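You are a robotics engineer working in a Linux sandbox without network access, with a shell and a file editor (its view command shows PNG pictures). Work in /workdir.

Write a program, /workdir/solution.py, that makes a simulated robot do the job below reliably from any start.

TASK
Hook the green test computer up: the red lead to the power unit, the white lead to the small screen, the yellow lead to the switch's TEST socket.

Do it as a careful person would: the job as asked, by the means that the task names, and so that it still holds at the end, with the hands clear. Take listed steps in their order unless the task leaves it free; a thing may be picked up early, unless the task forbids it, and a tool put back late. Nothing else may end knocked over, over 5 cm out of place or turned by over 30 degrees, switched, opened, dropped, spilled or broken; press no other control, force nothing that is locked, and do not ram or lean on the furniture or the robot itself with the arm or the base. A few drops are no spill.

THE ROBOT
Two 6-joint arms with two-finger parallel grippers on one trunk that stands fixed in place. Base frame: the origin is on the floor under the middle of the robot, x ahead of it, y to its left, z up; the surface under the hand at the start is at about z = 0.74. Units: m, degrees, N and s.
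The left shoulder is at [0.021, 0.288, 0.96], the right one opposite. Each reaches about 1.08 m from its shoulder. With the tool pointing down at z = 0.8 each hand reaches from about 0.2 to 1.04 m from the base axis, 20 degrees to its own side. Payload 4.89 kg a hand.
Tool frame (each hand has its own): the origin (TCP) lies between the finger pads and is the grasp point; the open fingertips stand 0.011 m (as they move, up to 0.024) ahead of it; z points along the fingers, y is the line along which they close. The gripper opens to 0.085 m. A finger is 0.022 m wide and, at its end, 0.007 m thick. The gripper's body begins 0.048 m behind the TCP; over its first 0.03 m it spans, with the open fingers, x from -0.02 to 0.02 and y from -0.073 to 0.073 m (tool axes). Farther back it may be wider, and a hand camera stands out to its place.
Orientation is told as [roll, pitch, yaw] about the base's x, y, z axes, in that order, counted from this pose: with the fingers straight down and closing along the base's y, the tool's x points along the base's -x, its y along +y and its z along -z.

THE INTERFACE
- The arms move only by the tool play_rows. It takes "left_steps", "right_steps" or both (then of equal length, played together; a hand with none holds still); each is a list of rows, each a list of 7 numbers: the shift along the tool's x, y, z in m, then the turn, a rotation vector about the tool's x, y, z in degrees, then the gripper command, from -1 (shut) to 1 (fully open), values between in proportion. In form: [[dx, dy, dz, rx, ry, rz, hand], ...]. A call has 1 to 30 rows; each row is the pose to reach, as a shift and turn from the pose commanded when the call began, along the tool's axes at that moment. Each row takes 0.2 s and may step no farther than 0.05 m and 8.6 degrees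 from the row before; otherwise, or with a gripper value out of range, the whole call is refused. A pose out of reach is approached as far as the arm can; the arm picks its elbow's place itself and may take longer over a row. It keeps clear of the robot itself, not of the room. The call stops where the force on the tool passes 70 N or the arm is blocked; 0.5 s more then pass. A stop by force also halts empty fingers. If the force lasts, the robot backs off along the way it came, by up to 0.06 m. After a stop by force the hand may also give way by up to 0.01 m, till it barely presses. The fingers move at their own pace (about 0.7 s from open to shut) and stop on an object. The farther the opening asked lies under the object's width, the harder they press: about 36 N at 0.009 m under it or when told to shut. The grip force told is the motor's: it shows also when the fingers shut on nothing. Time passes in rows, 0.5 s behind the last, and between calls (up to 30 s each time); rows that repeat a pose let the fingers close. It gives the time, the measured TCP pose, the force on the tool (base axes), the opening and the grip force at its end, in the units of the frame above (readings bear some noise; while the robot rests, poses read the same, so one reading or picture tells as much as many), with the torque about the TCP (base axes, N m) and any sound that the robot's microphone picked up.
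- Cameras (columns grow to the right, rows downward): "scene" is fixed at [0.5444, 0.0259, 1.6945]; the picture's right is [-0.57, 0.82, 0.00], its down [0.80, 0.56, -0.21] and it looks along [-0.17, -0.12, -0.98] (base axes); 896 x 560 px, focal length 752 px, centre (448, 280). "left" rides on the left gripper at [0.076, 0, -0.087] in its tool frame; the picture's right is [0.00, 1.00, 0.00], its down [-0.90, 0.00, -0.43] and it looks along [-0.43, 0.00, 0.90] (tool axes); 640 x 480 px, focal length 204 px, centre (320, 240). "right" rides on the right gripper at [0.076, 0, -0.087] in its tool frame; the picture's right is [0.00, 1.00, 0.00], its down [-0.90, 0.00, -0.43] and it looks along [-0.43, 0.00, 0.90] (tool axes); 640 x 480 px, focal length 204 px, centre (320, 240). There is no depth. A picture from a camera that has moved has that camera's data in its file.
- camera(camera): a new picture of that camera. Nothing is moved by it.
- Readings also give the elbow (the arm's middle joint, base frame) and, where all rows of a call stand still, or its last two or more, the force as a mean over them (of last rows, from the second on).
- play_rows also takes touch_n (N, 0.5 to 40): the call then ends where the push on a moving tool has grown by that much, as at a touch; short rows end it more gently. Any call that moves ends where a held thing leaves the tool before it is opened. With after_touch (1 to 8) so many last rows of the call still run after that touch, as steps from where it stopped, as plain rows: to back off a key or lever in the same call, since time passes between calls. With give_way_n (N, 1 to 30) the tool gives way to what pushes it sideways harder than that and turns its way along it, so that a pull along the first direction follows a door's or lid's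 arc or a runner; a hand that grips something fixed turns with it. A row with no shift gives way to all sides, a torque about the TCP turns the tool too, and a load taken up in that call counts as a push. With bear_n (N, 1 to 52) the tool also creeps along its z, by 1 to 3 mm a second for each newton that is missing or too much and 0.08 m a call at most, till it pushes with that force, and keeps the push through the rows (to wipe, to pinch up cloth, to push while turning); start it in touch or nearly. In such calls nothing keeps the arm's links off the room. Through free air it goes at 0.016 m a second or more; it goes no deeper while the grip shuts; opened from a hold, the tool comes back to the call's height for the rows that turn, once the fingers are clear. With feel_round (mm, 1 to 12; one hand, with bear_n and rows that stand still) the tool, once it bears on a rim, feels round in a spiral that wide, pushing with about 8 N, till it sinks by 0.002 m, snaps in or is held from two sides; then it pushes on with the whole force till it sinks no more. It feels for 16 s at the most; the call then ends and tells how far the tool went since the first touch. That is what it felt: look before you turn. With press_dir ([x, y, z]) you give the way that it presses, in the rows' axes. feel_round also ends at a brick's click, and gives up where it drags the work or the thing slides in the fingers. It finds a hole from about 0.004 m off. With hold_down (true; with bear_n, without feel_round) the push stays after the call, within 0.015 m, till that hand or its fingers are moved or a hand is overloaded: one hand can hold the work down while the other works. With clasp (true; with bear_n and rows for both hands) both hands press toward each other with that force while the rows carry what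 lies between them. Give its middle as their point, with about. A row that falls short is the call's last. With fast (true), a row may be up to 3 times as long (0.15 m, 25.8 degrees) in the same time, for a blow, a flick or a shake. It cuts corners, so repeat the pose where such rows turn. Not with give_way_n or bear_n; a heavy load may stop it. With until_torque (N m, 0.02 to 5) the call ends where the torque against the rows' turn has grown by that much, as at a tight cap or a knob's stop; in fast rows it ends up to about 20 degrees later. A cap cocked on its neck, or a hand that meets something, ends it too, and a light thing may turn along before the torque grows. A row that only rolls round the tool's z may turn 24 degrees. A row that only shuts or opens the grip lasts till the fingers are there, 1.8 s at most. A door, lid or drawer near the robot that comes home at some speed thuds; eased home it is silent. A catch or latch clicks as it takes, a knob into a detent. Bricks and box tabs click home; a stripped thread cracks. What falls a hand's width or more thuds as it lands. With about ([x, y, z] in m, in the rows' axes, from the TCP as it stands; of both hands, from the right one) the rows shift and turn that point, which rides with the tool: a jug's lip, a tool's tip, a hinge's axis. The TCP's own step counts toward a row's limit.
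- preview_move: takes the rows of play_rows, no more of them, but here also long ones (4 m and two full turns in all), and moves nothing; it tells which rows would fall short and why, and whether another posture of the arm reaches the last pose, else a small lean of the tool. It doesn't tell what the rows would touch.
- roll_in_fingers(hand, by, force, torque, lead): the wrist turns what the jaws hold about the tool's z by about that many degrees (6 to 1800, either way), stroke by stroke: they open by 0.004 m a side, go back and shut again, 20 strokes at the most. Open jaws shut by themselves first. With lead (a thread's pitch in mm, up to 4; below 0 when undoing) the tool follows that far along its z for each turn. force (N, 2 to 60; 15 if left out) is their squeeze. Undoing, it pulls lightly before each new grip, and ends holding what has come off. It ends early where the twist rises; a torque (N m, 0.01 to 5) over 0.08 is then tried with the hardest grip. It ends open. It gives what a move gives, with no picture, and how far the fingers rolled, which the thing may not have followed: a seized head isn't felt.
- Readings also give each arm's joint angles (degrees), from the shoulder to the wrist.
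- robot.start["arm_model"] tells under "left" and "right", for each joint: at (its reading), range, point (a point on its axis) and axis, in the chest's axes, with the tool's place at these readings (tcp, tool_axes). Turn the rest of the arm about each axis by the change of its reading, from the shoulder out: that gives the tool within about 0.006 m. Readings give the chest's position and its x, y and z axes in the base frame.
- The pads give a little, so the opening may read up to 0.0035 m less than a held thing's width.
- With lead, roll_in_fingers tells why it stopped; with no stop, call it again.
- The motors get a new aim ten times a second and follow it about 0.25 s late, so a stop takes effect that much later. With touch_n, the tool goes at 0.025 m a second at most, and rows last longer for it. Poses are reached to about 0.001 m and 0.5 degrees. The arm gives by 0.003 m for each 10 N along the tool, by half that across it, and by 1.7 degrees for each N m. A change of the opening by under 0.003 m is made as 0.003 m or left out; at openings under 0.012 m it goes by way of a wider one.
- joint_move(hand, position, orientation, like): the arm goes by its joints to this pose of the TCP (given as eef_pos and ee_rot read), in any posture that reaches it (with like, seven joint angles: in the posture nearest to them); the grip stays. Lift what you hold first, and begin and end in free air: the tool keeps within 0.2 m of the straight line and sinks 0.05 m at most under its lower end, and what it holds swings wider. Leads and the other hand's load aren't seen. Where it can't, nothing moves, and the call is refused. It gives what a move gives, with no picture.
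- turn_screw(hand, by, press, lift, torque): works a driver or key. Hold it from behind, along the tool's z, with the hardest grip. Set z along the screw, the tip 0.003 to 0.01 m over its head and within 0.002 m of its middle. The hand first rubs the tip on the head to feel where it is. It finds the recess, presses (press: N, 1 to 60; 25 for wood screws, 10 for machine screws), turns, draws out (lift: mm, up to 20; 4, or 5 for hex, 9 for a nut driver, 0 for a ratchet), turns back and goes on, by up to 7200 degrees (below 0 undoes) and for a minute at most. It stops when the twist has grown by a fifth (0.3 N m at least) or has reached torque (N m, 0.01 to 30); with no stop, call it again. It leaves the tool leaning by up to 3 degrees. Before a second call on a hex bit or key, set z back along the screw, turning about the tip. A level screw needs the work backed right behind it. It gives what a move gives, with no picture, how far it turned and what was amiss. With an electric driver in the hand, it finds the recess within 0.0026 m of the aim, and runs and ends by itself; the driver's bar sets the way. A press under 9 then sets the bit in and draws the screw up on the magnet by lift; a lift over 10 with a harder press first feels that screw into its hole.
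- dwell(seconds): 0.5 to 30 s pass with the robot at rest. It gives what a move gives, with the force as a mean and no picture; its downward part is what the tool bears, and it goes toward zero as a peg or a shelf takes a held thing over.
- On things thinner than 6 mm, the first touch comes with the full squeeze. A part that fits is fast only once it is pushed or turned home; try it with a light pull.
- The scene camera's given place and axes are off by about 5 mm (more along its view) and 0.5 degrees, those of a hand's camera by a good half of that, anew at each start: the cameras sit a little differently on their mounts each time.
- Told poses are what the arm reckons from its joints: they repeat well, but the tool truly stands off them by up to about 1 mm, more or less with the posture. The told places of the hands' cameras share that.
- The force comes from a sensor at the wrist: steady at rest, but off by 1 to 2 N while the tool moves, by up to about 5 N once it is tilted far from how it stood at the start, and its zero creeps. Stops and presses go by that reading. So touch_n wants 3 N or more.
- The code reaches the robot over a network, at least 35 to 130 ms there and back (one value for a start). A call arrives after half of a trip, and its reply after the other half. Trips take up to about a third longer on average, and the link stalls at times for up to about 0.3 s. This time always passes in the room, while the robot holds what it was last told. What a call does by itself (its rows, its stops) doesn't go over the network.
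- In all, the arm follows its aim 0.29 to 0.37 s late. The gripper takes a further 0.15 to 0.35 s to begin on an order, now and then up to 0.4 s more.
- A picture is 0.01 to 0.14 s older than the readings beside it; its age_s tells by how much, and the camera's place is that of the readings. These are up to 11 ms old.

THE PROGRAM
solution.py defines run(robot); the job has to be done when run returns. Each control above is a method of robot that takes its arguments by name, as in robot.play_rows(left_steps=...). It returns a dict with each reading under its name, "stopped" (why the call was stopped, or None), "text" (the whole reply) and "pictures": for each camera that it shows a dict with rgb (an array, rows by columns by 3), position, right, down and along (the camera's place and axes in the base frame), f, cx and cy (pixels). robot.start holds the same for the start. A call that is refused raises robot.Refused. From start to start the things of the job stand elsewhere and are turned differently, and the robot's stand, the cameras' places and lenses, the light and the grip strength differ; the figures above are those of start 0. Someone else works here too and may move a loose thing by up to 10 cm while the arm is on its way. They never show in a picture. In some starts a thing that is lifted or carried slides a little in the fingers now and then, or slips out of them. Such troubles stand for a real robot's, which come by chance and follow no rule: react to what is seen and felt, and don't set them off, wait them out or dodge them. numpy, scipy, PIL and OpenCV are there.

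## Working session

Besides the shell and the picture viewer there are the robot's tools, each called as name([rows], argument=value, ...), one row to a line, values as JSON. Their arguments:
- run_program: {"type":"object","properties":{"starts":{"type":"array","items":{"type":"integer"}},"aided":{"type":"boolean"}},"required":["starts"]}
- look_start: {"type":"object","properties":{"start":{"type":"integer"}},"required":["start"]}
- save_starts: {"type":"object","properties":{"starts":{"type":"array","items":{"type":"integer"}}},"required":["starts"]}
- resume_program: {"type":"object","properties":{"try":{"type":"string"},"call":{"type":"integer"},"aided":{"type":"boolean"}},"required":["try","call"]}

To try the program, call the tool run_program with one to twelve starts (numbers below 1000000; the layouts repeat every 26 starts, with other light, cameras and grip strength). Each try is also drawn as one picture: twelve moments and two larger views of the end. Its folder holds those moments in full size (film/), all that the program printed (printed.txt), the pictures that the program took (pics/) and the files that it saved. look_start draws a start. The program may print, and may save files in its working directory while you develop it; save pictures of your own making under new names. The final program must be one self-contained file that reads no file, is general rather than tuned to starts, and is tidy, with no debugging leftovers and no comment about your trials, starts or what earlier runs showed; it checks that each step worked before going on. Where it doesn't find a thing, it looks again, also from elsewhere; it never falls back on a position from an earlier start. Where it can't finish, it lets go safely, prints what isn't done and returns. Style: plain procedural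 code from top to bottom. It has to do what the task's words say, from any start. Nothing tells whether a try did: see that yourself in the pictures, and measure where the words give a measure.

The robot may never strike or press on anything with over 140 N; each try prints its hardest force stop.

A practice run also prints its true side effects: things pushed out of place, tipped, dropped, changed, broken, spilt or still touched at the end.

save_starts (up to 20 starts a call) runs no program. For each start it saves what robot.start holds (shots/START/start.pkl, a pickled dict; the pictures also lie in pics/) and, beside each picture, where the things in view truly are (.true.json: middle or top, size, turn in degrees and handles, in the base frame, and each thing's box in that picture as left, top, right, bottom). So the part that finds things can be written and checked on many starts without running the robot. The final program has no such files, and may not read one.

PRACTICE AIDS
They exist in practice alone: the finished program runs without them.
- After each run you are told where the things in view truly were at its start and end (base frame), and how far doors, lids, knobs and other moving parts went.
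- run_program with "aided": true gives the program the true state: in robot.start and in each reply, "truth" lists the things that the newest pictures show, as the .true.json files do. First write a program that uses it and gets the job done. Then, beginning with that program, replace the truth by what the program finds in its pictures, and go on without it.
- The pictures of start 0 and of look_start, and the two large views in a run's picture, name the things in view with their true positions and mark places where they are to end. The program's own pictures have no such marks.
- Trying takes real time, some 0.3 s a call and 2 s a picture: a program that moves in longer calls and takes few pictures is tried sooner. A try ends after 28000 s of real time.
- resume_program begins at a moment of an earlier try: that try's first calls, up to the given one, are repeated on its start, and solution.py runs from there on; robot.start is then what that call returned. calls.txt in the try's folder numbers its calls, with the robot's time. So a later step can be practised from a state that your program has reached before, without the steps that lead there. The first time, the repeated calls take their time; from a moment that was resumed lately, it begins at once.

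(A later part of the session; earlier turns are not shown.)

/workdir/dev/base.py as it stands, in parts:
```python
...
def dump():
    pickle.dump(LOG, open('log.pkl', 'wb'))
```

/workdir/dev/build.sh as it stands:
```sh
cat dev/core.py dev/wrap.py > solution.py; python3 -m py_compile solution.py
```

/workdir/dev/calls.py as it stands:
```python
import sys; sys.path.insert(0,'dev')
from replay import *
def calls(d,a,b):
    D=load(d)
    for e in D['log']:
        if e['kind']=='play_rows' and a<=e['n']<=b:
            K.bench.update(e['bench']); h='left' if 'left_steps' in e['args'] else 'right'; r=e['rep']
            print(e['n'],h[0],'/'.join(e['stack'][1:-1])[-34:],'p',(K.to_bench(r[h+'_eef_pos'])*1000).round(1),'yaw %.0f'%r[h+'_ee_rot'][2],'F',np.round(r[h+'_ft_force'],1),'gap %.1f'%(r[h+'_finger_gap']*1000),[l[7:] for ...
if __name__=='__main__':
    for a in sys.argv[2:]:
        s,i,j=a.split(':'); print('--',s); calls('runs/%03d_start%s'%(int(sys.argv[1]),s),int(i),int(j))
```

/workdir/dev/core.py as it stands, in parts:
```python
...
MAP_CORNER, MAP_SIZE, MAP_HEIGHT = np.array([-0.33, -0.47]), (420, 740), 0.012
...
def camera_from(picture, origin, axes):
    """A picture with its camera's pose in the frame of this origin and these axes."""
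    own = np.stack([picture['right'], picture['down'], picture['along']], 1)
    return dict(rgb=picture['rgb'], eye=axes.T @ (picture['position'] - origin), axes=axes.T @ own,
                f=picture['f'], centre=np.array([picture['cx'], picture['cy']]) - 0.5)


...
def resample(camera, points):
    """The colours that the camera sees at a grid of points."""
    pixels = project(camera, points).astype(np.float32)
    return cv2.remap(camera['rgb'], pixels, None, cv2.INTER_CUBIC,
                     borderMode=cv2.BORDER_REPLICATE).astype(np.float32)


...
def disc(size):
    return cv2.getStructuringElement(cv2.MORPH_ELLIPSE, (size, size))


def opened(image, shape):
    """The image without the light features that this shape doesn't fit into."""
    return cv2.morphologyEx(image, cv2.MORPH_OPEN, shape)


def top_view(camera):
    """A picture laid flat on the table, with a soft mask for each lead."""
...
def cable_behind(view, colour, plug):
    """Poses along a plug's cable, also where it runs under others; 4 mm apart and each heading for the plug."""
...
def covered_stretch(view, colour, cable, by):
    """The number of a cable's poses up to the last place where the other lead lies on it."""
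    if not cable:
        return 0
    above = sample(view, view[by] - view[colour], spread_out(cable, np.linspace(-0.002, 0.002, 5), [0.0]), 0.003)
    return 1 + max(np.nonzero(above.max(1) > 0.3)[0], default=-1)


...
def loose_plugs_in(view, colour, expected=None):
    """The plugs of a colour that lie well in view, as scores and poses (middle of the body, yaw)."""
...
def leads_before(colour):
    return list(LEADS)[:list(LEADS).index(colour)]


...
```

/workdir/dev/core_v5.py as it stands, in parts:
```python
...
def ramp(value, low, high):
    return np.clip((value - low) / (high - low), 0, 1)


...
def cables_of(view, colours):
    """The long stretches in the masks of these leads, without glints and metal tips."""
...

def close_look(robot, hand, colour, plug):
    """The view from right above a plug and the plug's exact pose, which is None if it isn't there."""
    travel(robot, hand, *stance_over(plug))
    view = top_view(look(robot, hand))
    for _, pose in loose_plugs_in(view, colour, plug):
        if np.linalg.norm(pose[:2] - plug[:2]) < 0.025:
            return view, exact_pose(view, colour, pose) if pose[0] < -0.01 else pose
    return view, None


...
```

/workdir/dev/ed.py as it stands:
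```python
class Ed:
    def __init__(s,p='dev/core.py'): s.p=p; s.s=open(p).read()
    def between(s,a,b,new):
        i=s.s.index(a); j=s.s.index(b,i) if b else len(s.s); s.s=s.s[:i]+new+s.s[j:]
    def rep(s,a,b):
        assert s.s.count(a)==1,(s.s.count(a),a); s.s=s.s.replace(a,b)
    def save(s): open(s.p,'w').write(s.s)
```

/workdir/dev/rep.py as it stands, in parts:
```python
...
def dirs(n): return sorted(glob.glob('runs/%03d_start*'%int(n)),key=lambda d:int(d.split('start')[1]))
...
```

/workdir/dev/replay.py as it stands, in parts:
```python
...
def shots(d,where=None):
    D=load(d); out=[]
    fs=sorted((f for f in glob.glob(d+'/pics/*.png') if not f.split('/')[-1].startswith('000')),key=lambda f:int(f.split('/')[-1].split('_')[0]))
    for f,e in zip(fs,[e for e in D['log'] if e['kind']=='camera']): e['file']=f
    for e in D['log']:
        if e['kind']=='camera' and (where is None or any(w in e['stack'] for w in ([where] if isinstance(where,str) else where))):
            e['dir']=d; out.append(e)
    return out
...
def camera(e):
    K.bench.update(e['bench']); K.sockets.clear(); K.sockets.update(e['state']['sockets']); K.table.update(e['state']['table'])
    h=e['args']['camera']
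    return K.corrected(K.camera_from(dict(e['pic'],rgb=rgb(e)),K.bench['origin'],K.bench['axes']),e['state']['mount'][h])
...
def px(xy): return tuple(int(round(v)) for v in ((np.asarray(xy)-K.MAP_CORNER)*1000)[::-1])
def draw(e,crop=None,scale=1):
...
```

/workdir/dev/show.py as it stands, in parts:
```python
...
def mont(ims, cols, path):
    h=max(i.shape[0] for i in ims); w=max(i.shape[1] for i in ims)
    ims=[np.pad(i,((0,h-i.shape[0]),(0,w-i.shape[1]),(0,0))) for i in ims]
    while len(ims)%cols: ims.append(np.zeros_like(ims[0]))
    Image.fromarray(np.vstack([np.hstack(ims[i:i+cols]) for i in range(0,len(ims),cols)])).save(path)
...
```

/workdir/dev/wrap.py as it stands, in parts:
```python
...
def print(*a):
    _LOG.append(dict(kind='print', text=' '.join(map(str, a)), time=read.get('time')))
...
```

View /workdir/tmp/a.png

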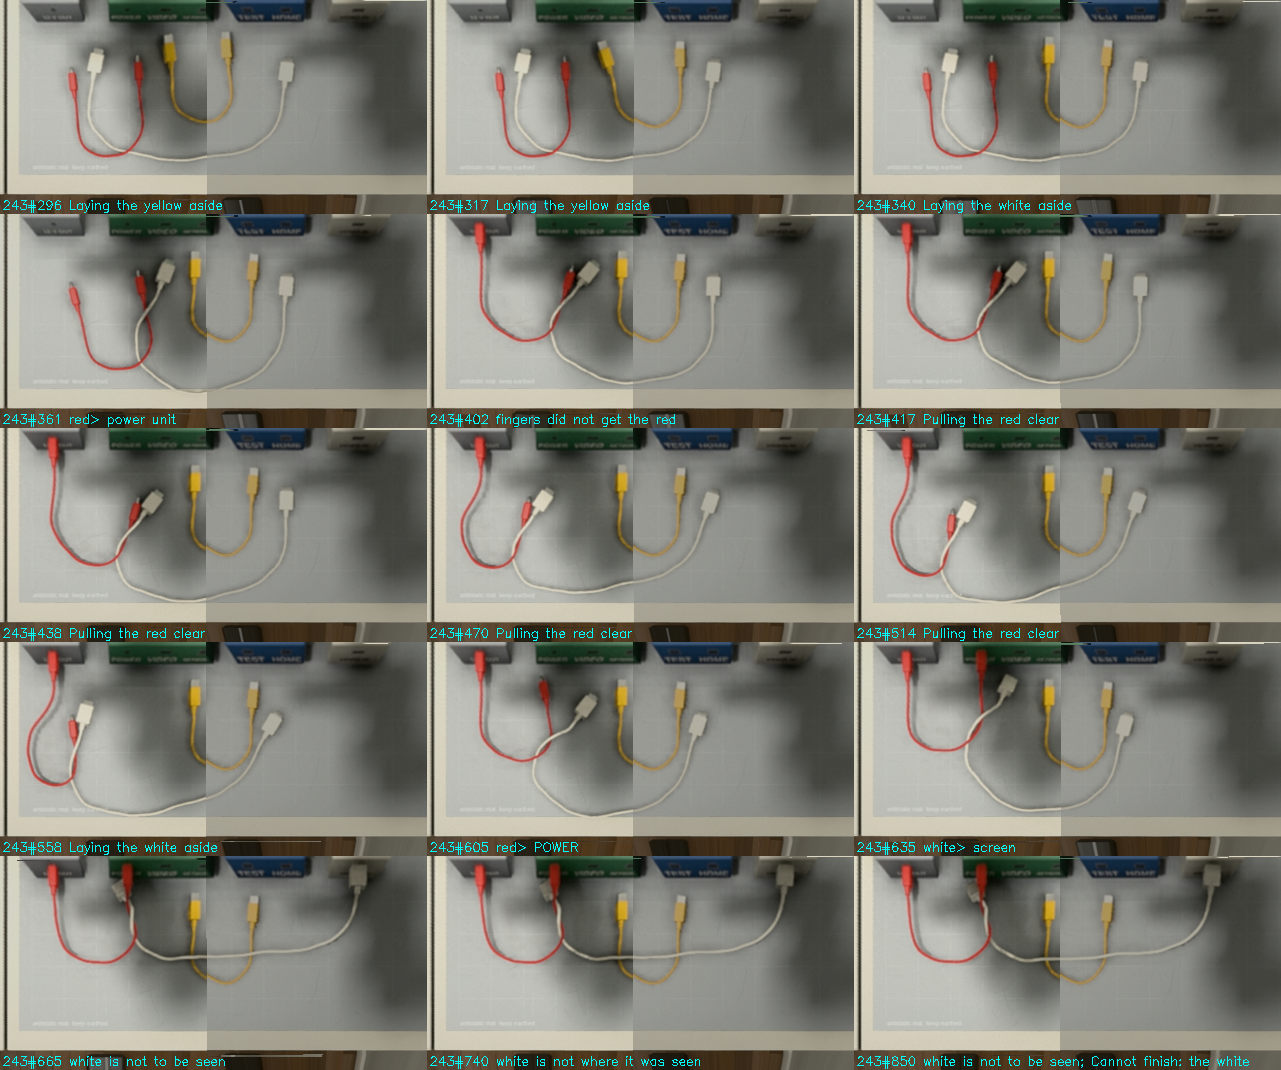

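```bash
cd /workdir && cat > dev/trace.py <<'E'
import sys; sys.path.insert(0,'dev')
from replay import *
ims=[]
for a in sys.argv[2:]:
    s,n,col=a.split(':')
    e=[e for e in shots('runs/%03d_start%s'%(int(sys.argv[1]),s)) if e['n']==int(n)][0]
    (im,m),V,F=draw(e)
    for sc,p in F[col]:
        C=K.cable_behind(V,col,p); print(a,p,len(C),[K.covered_stretch(V,col,C,b) for b in K.leads_before(col)])
        for q in C:
            j,i=px(q[:2]); m[m.shape[0]-1-i,m.shape[1]-1-j]=(0,255,0)
    j,i=px(V['eye'][:2]); j=m.shape[1]-j
    ims+=[up(x[70:350,max(0,j-150):max(0,j-150)+300],2) for x in (im,m)]
mont(ims,2,'tmp/a.png')
E
python dev/trace.py 21 243:340:white
```

```text
243:340:white [ -0.06   0.1  -12.5 ] 7 [0]
243:340:white [-0.08 -0.19 -7.5 ] 60 [0]
```

View /workdir/tmp/a.png

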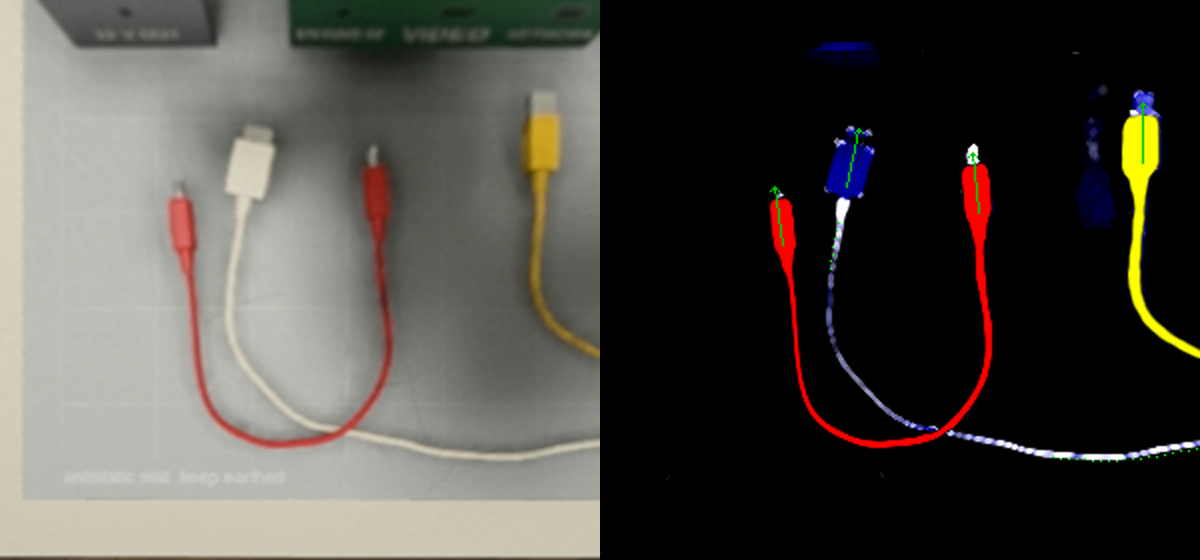

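```bash
cd /workdir && nproc && cat > dev/wc.py <<'E'
import sys; sys.path.insert(0,'dev')
from replay import *
from multiprocessing import Pool
cv2.setNumThreads(1)
def work(d):
    out=[]; S=shots(d,('overview',))
    S=[e for e in S if 'connect' in e['stack'] and abs(K.camera_from(dict(e['pic'],rgb=None),e['bench']['origin'],e['bench']['axes'])['eye'][2]-.287)<.01]
    for e in S[:2]+S[-14:-12]:
        cam=camera(e); V=K.top_view(cam)
        for s,p in K.loose_plugs_in(V,'white'):
            if abs(p[1]-cam['eye'][1])<.145 and s>.9: out.append((d,e['n'],p,len(K.cable_behind(V,'white',p))))
    return out
if __name__=='__main__':
    D=[d for n in sys.argv[1:] for d in dirs(n)]
    R=sum(Pool(4).map(work,D),[]); pickle.dump(R,open('tmp/wc.pkl','wb'))
    print(len(R),sorted(r[3] for r in R))
    for r in R:
        if r[3]<40: print(r)
E
time python dev/wc.py 12 13 15 16 17 21
```

```text
2
228 [0, 0, 0, 0, 0, 0, 0, 0, 0, 0, 1, 1, 1, 1, 2, 3, 3, 3, 3, 3, 3, 3, 5, 8, 8, 8, 9, 9, 10, 14, 14, 15, 15, 16, 16, 16, 16, 16, 16, 17, 17, 17, 17, 18, 18, 18, 19, 19, 19, 19, 19, 19, 19, 19, 19, 20, 20, 20, 20, 20, 21, 22, 23, 23, 23, 23, 23, 24, 24, 25, 25, 25, 25, 25, 26, 26, 27, 27, 27, 28, 28, 28, 28, 28, 29, 29, 29, 30, 30, 30, 30, 31, 31, 31, 31, 31, 32, 33, 33, 33, 33, 33, 33, 34, 34, 34, 34, 34, 34, 35, 35, 35, 35, 36, 36, 37, 37, 37, 38, 38, 38, 39, 39, 41, 42, 42, 42, 43, 43, 44, 44, 44, 45, 45, 45, 45, 46, 46, 47, 52, 52, 52, 60, 60, 60, 60, 60, 60, 60, 60, 60, 60, 60, 60, 60, 60, 60, 60, 60, 60, 60, 60, 60, 60, 60, 60, 60, 60, 60, 60, 60, 60, 60, 60, 60, 60, 60, 60, 60, 60, 60, 60, 60, 60, 60, 60, 60, 60, 60, 60, 60, 60, 60, 60, 60, 60, 60, 60, 60, 60, 60, 60, 60, 60, 60, 60, 60, 60, 60, 60, 60, 60, 60, 60, 60, 60, 60, 60, 60, 60, 60, 60, 60, 60, 60, 60, 60, 60]
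('runs/012_start28', 55, array([ -0.2 ,  -0.17, -20.  ]), 1)
('runs/012_start28', 55, array([ -0.2 ,  -0.17, -20.  ]), 1)
('runs/012_start30', 55, array([ -0.11,   0.11, -20.  ]), 26)
('runs/012_start30', 58, array([ -0.21,  -0.16, -20.  ]), 1)
('runs/012_start30', 128, array([ -0.08,   0.03, -35.  ]), 37)
('runs/012_start30', 131, array([ -0.21,  -0.16, -12.5 ]), 0)
('runs/012_start31', 55, array([-0.11,  0.02,  5.  ]), 28)
('runs/012_start31', 58, array([-0.08, -0.27,  2.5 ]), 38)
('runs/012_start31', 83, array([-0.11,  0.02,  7.5 ]), 28)
('runs/012_start31', 86, array([-0.09, -0.27,  2.5 ]), 37)
('runs/012_start35', 52, array([-0.06, -0.02, -7.5 ]), 20)
('runs/012_start35', 52, array([-0.06, -0.02, -7.5 ]), 20)
('runs/012_start36', 58, array([ -0.21,  -0.16, -45.  ]), 0)
('runs/012_start36', 101, array([ -0.21,  -0.16, -45.  ]), 0)
('runs/012_start46', 58, array([ -0.12,  -0.17, -17.5 ]), 27)
('runs/012_start46', 88, array([ -0.12,  -0.18, -20.  ]), 28)
('runs/012_start50', 58, array([ -0.13,  -0.17, -25.  ]), 24)
('runs/012_start50', 110, array([ -0.13,  -0.16, -20.  ]), 24)
('runs/013_start29', 55, array([ -0.09,   0.1 , -17.5 ]), 29)
('runs/013_start29', 58, array([ -0.2 ,  -0.17, -20.  ]), 3)
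('runs/013_start29', 83, array([ -0.09,   0.1 , -20.  ]), 29)
('runs/013_start29', 86, array([ -0.2 ,  -0.17, -22.5 ]), 3)
('runs/013_start32', 55, array([ -0.08,  -0.01, -12.5 ]), 34)
('runs/013_start32', 58, array([ -0.13,  -0.29, -15.  ]), 19)
('runs/013_start33', 52, array([-0.2 ,  0.03, 15.  ]), 3)
('runs/013_start33', 55, array([-0.11, -0.25, 15.  ]), 25)
('runs/013_start34', 55, array([-0.15,  0.07, 10.  ]), 16)
('runs/013_start34', 58, array([-0.08, -0.21, 12.5 ]), 35)
('runs/013_start34', 55, array([-0.15,  0.07, 10.  ]), 16)
('runs/013_start34', 58, array([-0.08, -0.21, 12.5 ]), 35)
('runs/013_start39', 55, array([ -0.08,   0.01, -17.5 ]), 36)
('runs/013_start39', 58, array([ -0.17,  -0.26, -20.  ]), 10)
('runs/013_start40', 55, array([-0.1 , -0.01,  2.5 ]), 36)
('runs/013_start45', 52, array([ -0.1 ,   0.02, -10.  ]), 29)
('runs/013_start45', 55, array([ -0.14,  -0.27, -12.5 ]), 17)
('runs/013_start47', 55, array([-0.13, -0.01, 12.5 ]), 19)
('runs/013_start47', 55, array([-0.13, -0.01, 12.5 ]), 19)
('runs/015_start54', 83, array([ -0.13,   0.11, -15.  ]), 21)
('runs/015_start54', 86, array([ -0.2 ,  -0.17, -17.5 ]), 1)
('runs/015_start54', 179, array([ -0.21,  -0.17, -15.  ]), 0)
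('runs/015_start58', 55, array([-0.09, -0.01, -5.  ]), 35)
('runs/015_start58', 58, array([ -0.13,  -0.29, -12.5 ]), 20)
('runs/015_start58', 123, array([ -0.09,  -0.01, -10.  ]), 35)
('runs/015_start58', 126, array([ -0.13,  -0.29, -15.  ]), 20)
('runs/015_start59', 52, array([-0.2 ,  0.03, 17.5 ]), 3)
('runs/015_start59', 55, array([-0.11, -0.24, 17.5 ]), 26)
('runs/015_start59', 159, array([-0.2 ,  0.03, 17.5 ]), 3)
('runs/015_start59', 162, array([-0.11, -0.25, 12.5 ]), 25)
('runs/015_start66', 55, array([-0.1 , -0.01,  7.5 ]), 32)
('runs/015_start66', 116, array([-0.1 , -0.01,  0.  ]), 33)
('runs/015_start71', 52, array([ -0.09,   0.02, -10.  ]), 30)
('runs/015_start71', 55, array([ -0.14,  -0.27, -15.  ]), 17)
('runs/015_start71', 123, array([ -0.1 ,   0.02, -12.5 ]), 30)
('runs/015_start71', 126, array([ -0.14,  -0.27, -12.5 ]), 17)
('runs/015_start77', 55, array([ -0.09,  -0.  , -12.5 ]), 30)
('runs/015_start77', 58, array([ -0.18,  -0.28, -17.5 ]), 8)
('runs/015_start77', 128, array([ -0.09,  -0.  , -15.  ]), 31)
('runs/015_start77', 131, array([ -0.18,  -0.28, -22.5 ]), 8)
('runs/016_start105', 83, array([-0.07, -0.02, -2.5 ]), 15)
('runs/016_start105', 110, array([-0.07, -0.02,  2.5 ]), 18)
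('runs/016_start106', 55, array([ -0.21,  -0.17, -22.5 ]), 0)
('runs/016_start106', 55, array([ -0.21,  -0.17, -22.5 ]), 0)
('runs/016_start107', 83, array([ -0.09,   0.1 , -17.5 ]), 31)
('runs/016_start107', 86, array([ -0.2 ,  -0.17, -22.5 ]), 3)
('runs/016_start107', 110, array([ -0.09,   0.1 , -20.  ]), 31)
('runs/016_start107', 113, array([ -0.2 ,  -0.17, -17.5 ]), 3)
('runs/016_start108', 83, array([ -0.11,   0.11, -20.  ]), 23)
('runs/016_start108', 86, array([ -0.21,  -0.16, -22.5 ]), 0)
('runs/016_start108', 83, array([ -0.11,   0.11, -20.  ]), 23)
('runs/016_start108', 86, array([ -0.21,  -0.16, -22.5 ]), 0)
('runs/016_start109', 55, array([-0.11,  0.02, 10.  ]), 27)
('runs/016_start109', 58, array([-0.09, -0.27,  2.5 ]), 38)
('runs/016_start109', 55, array([-0.11,  0.02, 10.  ]), 27)
('runs/016_start109', 58, array([-0.09, -0.27,  2.5 ]), 38)
('runs/016_start110', 55, array([ -0.09,  -0.01, -12.5 ]), 33)
('runs/016_start110', 58, array([ -0.13,  -0.29, -15.  ]), 20)
('runs/016_start111', 52, array([-0.2 ,  0.03, 20.  ]), 2)
('runs/016_start111', 55, array([-0.11, -0.24, 15.  ]), 25)
('runs/016_start112', 55, array([-0.14,  0.07,  7.5 ]), 16)
('runs/016_start112', 58, array([-0.08, -0.21, 10.  ]), 34)
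('runs/016_start112', 55, array([-0.14,  0.07,  7.5 ]), 16)
('runs/016_start112', 58, array([-0.08, -0.21, 10.  ]), 34)
('runs/016_start114', 55, array([ -0.06,   0.09, -35.  ]), 19)
('runs/016_start114', 58, array([ -0.21,  -0.15, -45.  ]), 0)
('runs/016_start114', 99, array([ -0.21,  -0.15, -45.  ]), 0)
('runs/017_start117', 55, array([ -0.08,   0.01, -22.5 ]), 37)
('runs/017_start117', 58, array([ -0.17,  -0.26, -22.5 ]), 9)
('runs/017_start118', 83, array([-0.1 , -0.01,  2.5 ]), 34)
('runs/017_start122', 55, array([-0.08,  0.  , 15.  ]), 31)
('runs/017_start122', 55, array([-0.08,  0.  , 15.  ]), 31)
('runs/017_start123', 52, array([-0.09,  0.02, -7.5 ]), 30)
('runs/017_start123', 55, array([-0.15, -0.26, -7.5 ]), 16)
('runs/017_start124', 86, array([ -0.12,  -0.18, -17.5 ]), 28)
('runs/017_start124', 113, array([ -0.12,  -0.18, -20.  ]), 28)
('runs/017_start125', 55, array([-0.13, -0.01, 12.5 ]), 19)
('runs/017_start125', 58, array([-0.07, -0.29, 10.  ]), 39)
('runs/017_start125', 55, array([-0.13, -0.01, 12.5 ]), 19)
('runs/017_start125', 58, array([-0.07, -0.29, 10.  ]), 39)
('runs/017_start128', 86, array([ -0.13,  -0.16, -25.  ]), 23)
('runs/017_start128', 134, array([ -0.13,  -0.16, -22.5 ]), 23)
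('runs/021_start235', 209, array([-0.15, -0.01,  5.  ]), 15)
('runs/021_start235', 212, array([-0.09, -0.3 , 10.  ]), 33)
('runs/021_start235', 251, array([-0.13, -0.03, -2.5 ]), 19)
('runs/021_start235', 254, array([-0.09, -0.3 ,  7.5 ]), 33)
('runs/021_start237', 181, array([-0.13, -0.03, 15.  ]), 19)
('runs/021_start237', 184, array([-0.09, -0.32,  2.5 ]), 33)
('runs/021_start237', 181, array([-0.13, -0.03, 15.  ]), 19)
('runs/021_start237', 184, array([-0.09, -0.32,  2.5 ]), 33)
('runs/021_start239', 184, array([ -0.14,  -0.24, -10.  ]), 18)
('runs/021_start239', 184, array([ -0.14,  -0.24, -10.  ]), 18)
('runs/021_start240', 181, array([-0.17,  0.03, 15.  ]), 8)
('runs/021_start240', 184, array([-0.09, -0.25, 12.5 ]), 34)
('runs/021_start240', 223, array([-0.17,  0.03, 10.  ]), 9)
('runs/021_start240', 226, array([-0.09, -0.25, 12.5 ]), 34)
('runs/021_start241', 208, array([-0.12, -0.32, -5.  ]), 25)
('runs/021_start241', 235, array([-0.12, -0.32, -5.  ]), 25)
('runs/021_start242', 185, array([-0.14,  0.07,  7.5 ]), 17)
('runs/021_start242', 267, array([-0.15,  0.07,  7.5 ]), 16)
('runs/021_start243', 296, array([ -0.06,   0.1 , -12.5 ]), 5)
('runs/021_start244', 205, array([ -0.16,  -0.19, -30.  ]), 14)
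('runs/021_start244', 205, array([ -0.16,  -0.19, -30.  ]), 14)
('runs/021_start245', 181, array([-0.12,  0.07,  5.  ]), 23)
('runs/021_start245', 223, array([-0.13,  0.07, 10.  ]), 22)
real	1m56.749s
user	3m41.581s
sys	0m2.683s
```

```bash
cd /workdir && cat > dev/t.py <<'E'
import sys; sys.path.insert(0,'dev')
from replay import *
ims=[]
for d,n in (('016_start105',83),('016_start114',55),('012_start35',52),('021_start243',340)):
    e=[e for e in shots('runs/'+d) if e['n']==n][0]; cam=camera(e); V=K.top_view(cam)
    x,y=K.MAP_CORNER[:,None,None]+np.indices(K.MAP_SIZE)/1000
    im=cv2.GaussianBlur(K.resample(cam,np.stack([x,y,np.full_like(x,.012)],-1)),(0,0),.7)
    r=im[...,0]; b=im[...,2]
    def th(p):
        filled=cv2.morphologyEx(cv2.medianBlur(p,5),cv2.MORPH_CLOSE,np.ones((9,9)))
        return K.opened(p,K.disc(3))/np.maximum(K.opened(p,K.disc(11)),K.opened(filled,K.disc(15)))
    w=cv2.GaussianBlur((r+3)/(b+3),(0,0),.8)
    A=[np.clip(im,0,255).astype(np.uint8)]+[np.repeat((np.clip(a,0,1)*255).astype(np.uint8)[...,None],3,2) for a in (V['white'],(th(r)-1.02)/.08,(th(r*w)-1.04)/.1)]
    j,i=px(V['eye'][:2]); j=K.MAP_SIZE[1]-j
    ims+=[a[::-1,::-1][70:350,max(0,j-120):max(0,j-120)+320] for a in A]
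mont(ims,4,'tmp/a.png')
E
python dev/t.py
```

```text
(no output)
```

View /workdir/tmp/a.png

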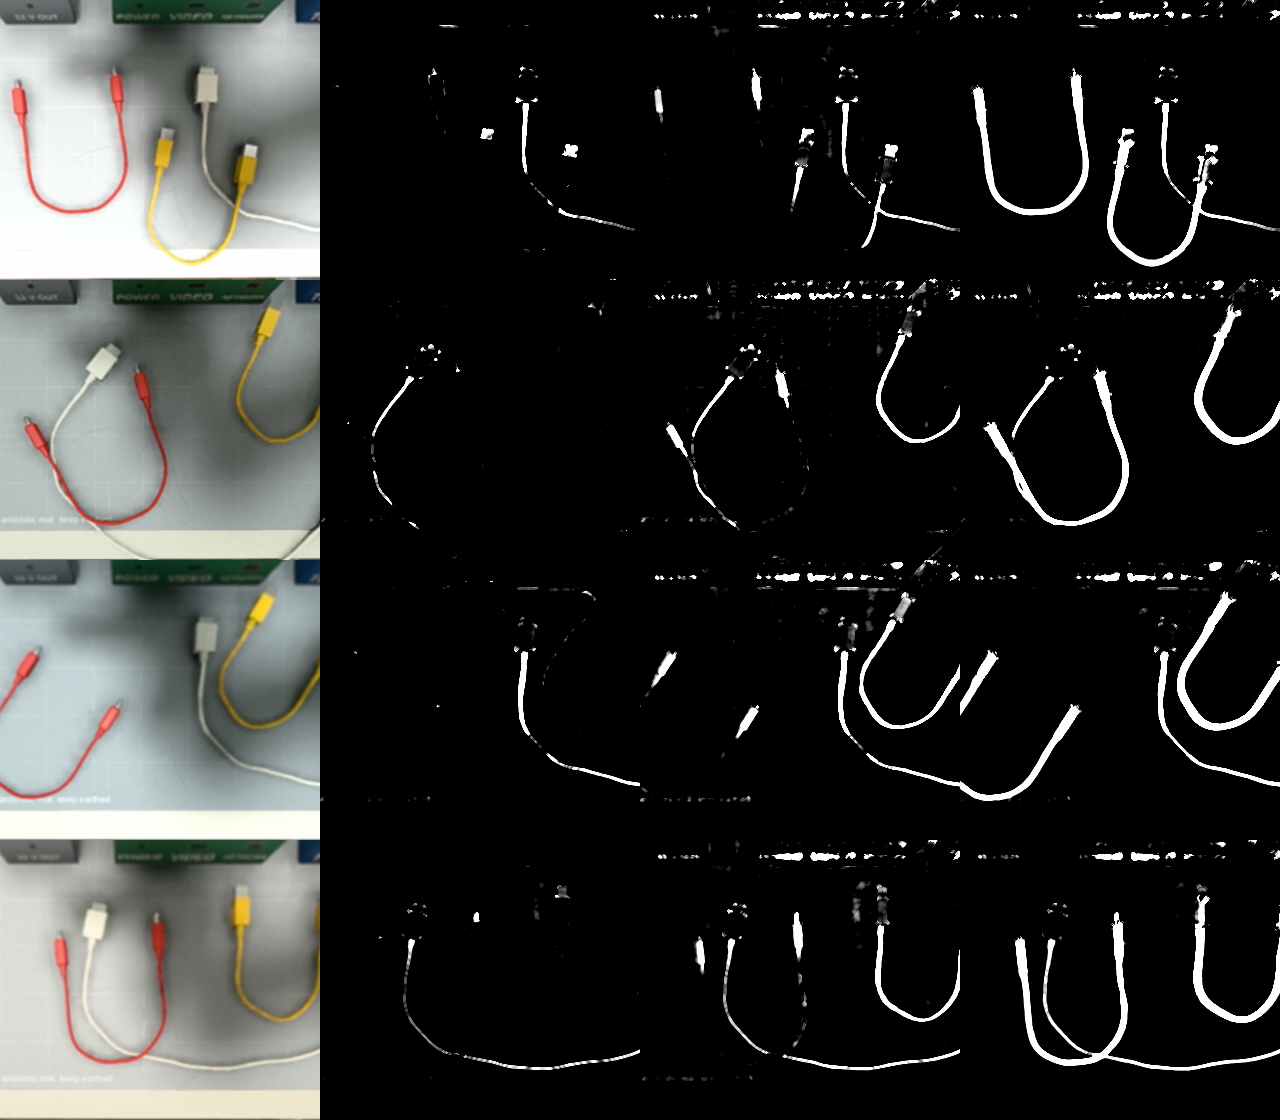

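```bash
cd /workdir && cat > dev/e1.py <<'E'
import sys; sys.path.insert(0,'dev')
from ed import Ed
E=Ed()
E.rep('''def top_view(camera):
''','''def filled(image):
    """The image without its thin dark features."""
    return cv2.morphologyEx(cv2.medianBlur(image, 5), cv2.MORPH_CLOSE, np.ones((9, 9)))


def thin_lines(image):
    """A soft mask of what is as thin as a cable and lighter than the ground beside it."""
    ground = np.maximum(opened(image, disc(11)), opened(filled(image), disc(15)))
    return ramp(opened(image, disc(3)) / ground, 1.04, 1.14)


def top_view(camera):
''')
E.between("    # White is what is lighter","    view = {name:","""    # White is what is lighter and warmer than the ground around it: a thin line for the cable, a patch for a plug.
    pale = ramp(b / r, 0.55, 0.7) * ramp(g / r, 0.7, 0.8) * (x < -0.002)
    plain = r * np.clip(1 - 0.5 * (red + yellow), 0.5, 1)
    warm = plain * cv2.GaussianBlur(np.clip(r / b, 0.9, 1.15), (0, 0), 0.8)
    white = np.maximum(thin_lines(plain), thin_lines(warm) - cv2.dilate(3 * (red + yellow), disc(11)))
    ground = np.max([opened(filled(plain), shape) for shape in (disc(35), np.ones((15, 71)), np.ones((71, 15)))], 0)
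    layers = dict(red=red, yellow=yellow, white=pale * white, patch=pale * ramp(plain / ground, 1.06, 1.24), seen=1)
""")
E.save()
E
python dev/e1.py; cat > dev/wm.py <<'E'
import sys; sys.path.insert(0,'dev')
from replay import *
import core_v5 as O
from multiprocessing import Pool
cv2.setNumThreads(1)
def work(d):
    out=[]
    S=shots(d,'overview'); C=shots(d,'close_look')
    for e in S[:1]+S[-2:-1]+C[2:3]+C[-2:-1]:
        cam=camera(e); V=K.top_view(cam); W=O.top_view(cam)
        new=K.cables_of(V,['white']); old=K.cables_of(W,['white'])
        far=(new>0)&(cv2.dilate(((W['white']>.1)|(W['patch']>.3)).astype(np.uint8),K.disc(7))==0)
        im=draw(e)[0][0]
        m=(np.stack([V['white'],W['white'],W['white']*.5+.5*new],-1)*255).astype(np.uint8)[::-1,::-1]
        j,i=px(V['eye'][:2]); j=max(0,min(420,K.MAP_SIZE[1]-j-160))
        a=np.hstack([im[70:350,j:j+320],m[70:350,j:j+320]]).copy(); cv2.putText(a,'%s#%d'%(d.split('start')[1],e['n']),(2,12),0,.45,(0,255,255))
        out.append((far.sum(),new.sum()-old.sum(),a))
    return out
if __name__=='__main__':
    R=sum(Pool(2).map(work,[d for n in sys.argv[1:] for d in dirs(n)]),[])
    R.sort(key=lambda r:-r[0]); print([(int(r[0]),int(r[1])) for r in R[:20]],np.median([r[1] for r in R]))
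    mont([r[2] for r in R[:8]],2,'tmp/a.png')
E
time python dev/wm.py 16 17 21
```

```text
[(5, 198), (0, 326), (0, 276), (0, 348), (0, 185), (0, 486), (0, 357), (0, 53), (0, 333), (0, 60), (0, 297), (0, 225), (0, 141), (0, 56), (0, 228), (0, 36), (0, 182), (0, 235), (0, 360), (0, 18)] 225.0
real	2m23.697s
user	4m13.081s
sys	0m1.530s
```

View /workdir/tmp/a.png

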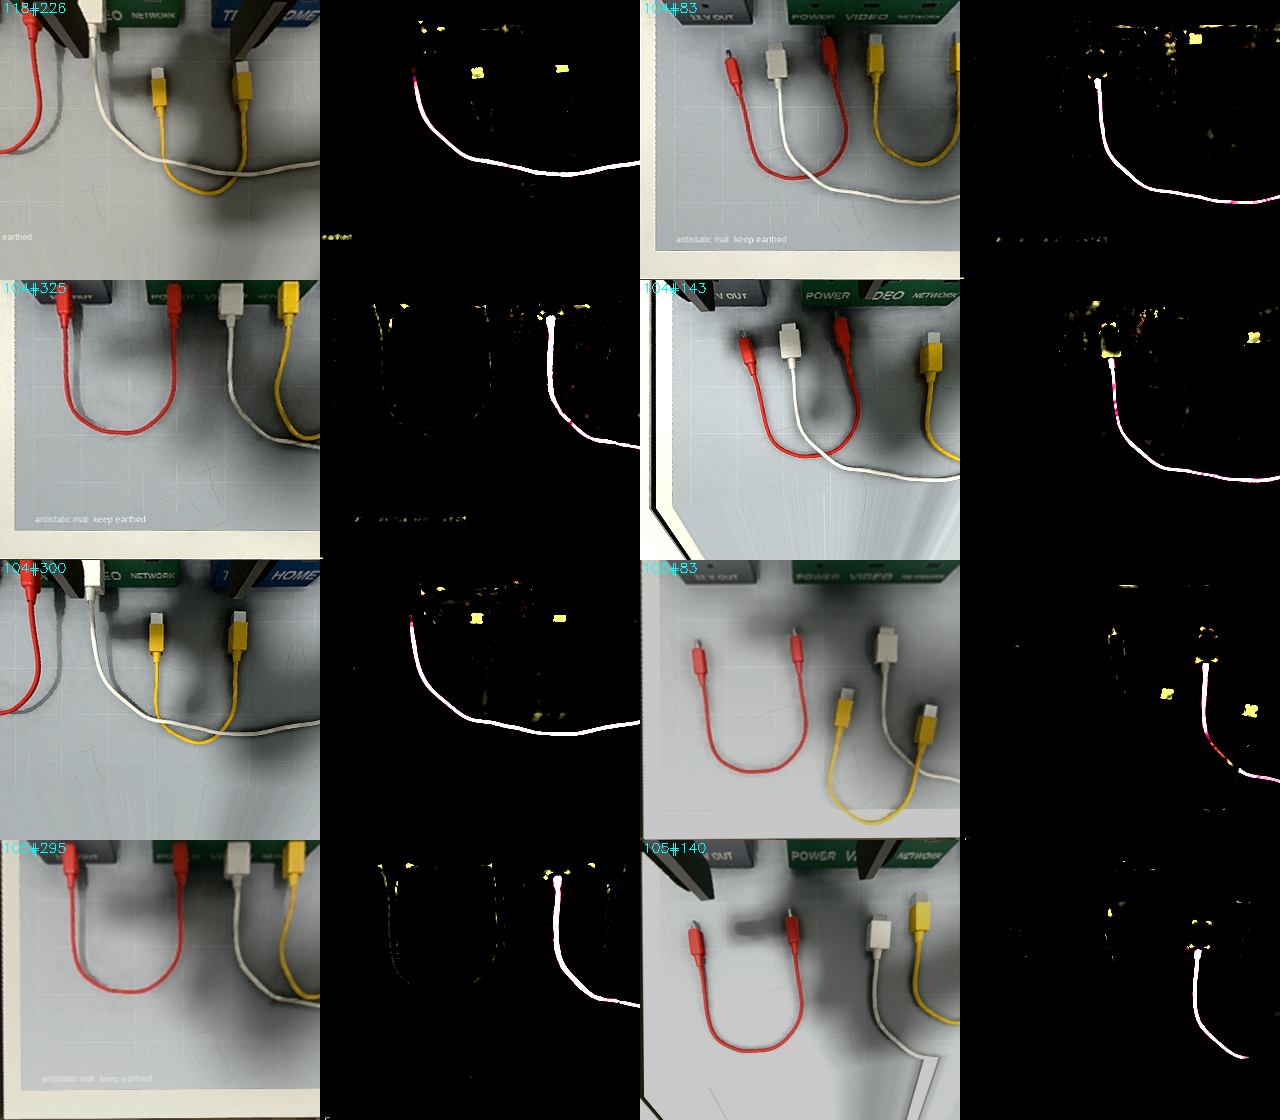

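```bash
cd /workdir && python dev/trace.py 21 243:340:white; python dev/calls.py 21 235:394:406 | cut -c1-200; grep -n "" runs/021_start235/calls.txt | sed -n '399,401p' | cut -c1-300; python dev/story.py 21 238:"[0,1,2,3,5,6,8,9,10,11,12,13,14,16,17]"
```

```text
243:340:white [ -0.06   0.1  -12.5 ] 60 [np.int64(35)]
243:340:white [-0.08 -0.19 -7.5 ] 60 [0]
-- 235
396 r /connect/handle/pick_up/pinch/move p [-60.6 -70.9  90.6] yaw -1 F [ 0.  -0.1  0.6] gap 28.3  
397 r /connect/handle/pick_up/pinch/move p [-60.2 -70.9  25.2] yaw -1 F [-0.2  0.5  0.5] gap 28.3  
398 r nnect/handle/pick_up/pinch/set_gap p [-60.2 -70.9  25.2] yaw -1 F [-0.2  0.7  0.3] gap 14.0  
399 r /handle/push_home/carry/rise/shift p [-60.5 -71.   80.2] yaw -1 F [-0.4  0.5 -0.1] gap 0.0  ng left the tool; the commanded pose is now the measured one
400 r ect/handle/put_down/let_go/set_gap p [-60.4 -71.1  80.2] yaw -1 F [ 0.1  0.2 -0.3] gap 10.0  
401 r /handle/put_down/let_go/rise/shift p [-60.3 -70.9  90.6] yaw -1 F [-0.4  0.4  0. ] gap 10.0  
403 r ect/overview/<genexpr>/travel/move p [-70.7  70.2 199.6] yaw -0 F [-0.6  0.   0.3] gap 84.8  
406 r ect/overview/<genexpr>/travel/move p [ -70.  -209.8  200. ] yaw -0 F [-0.9 -0.1  0.7] gap 84.8  
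399:399 602.8 s play_rows
400:400 604.7 s play_rows
401:401 606.0 s play_rows
```

View /workdir/tmp/a.png

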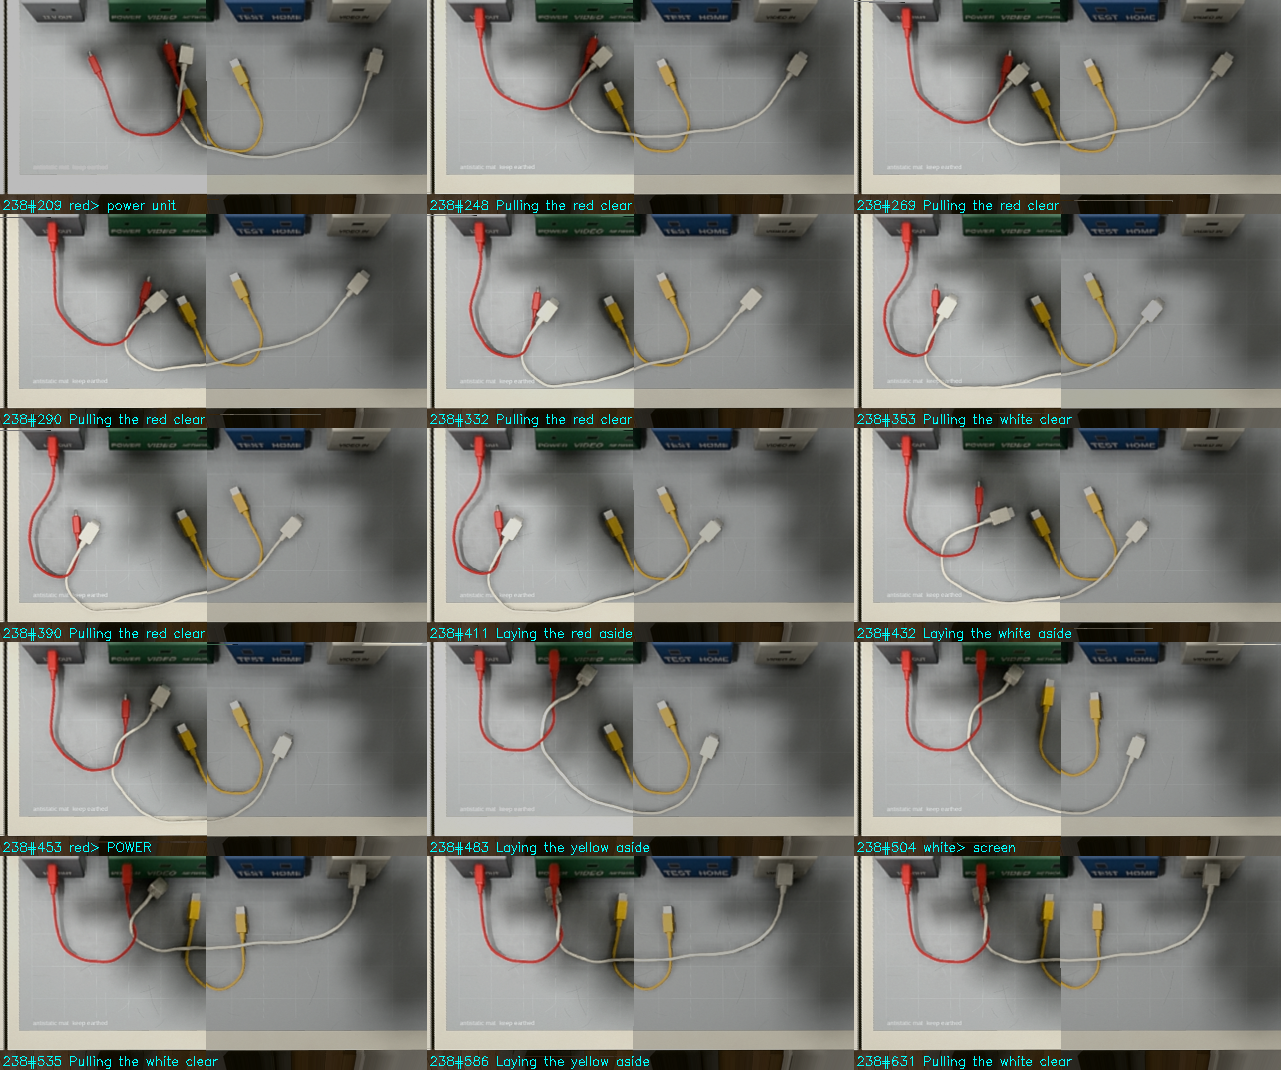

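```bash
cd /workdir && cp dev/core.py dev/core_v6.py && sh dev/build.sh
```

```text
(no output)
```

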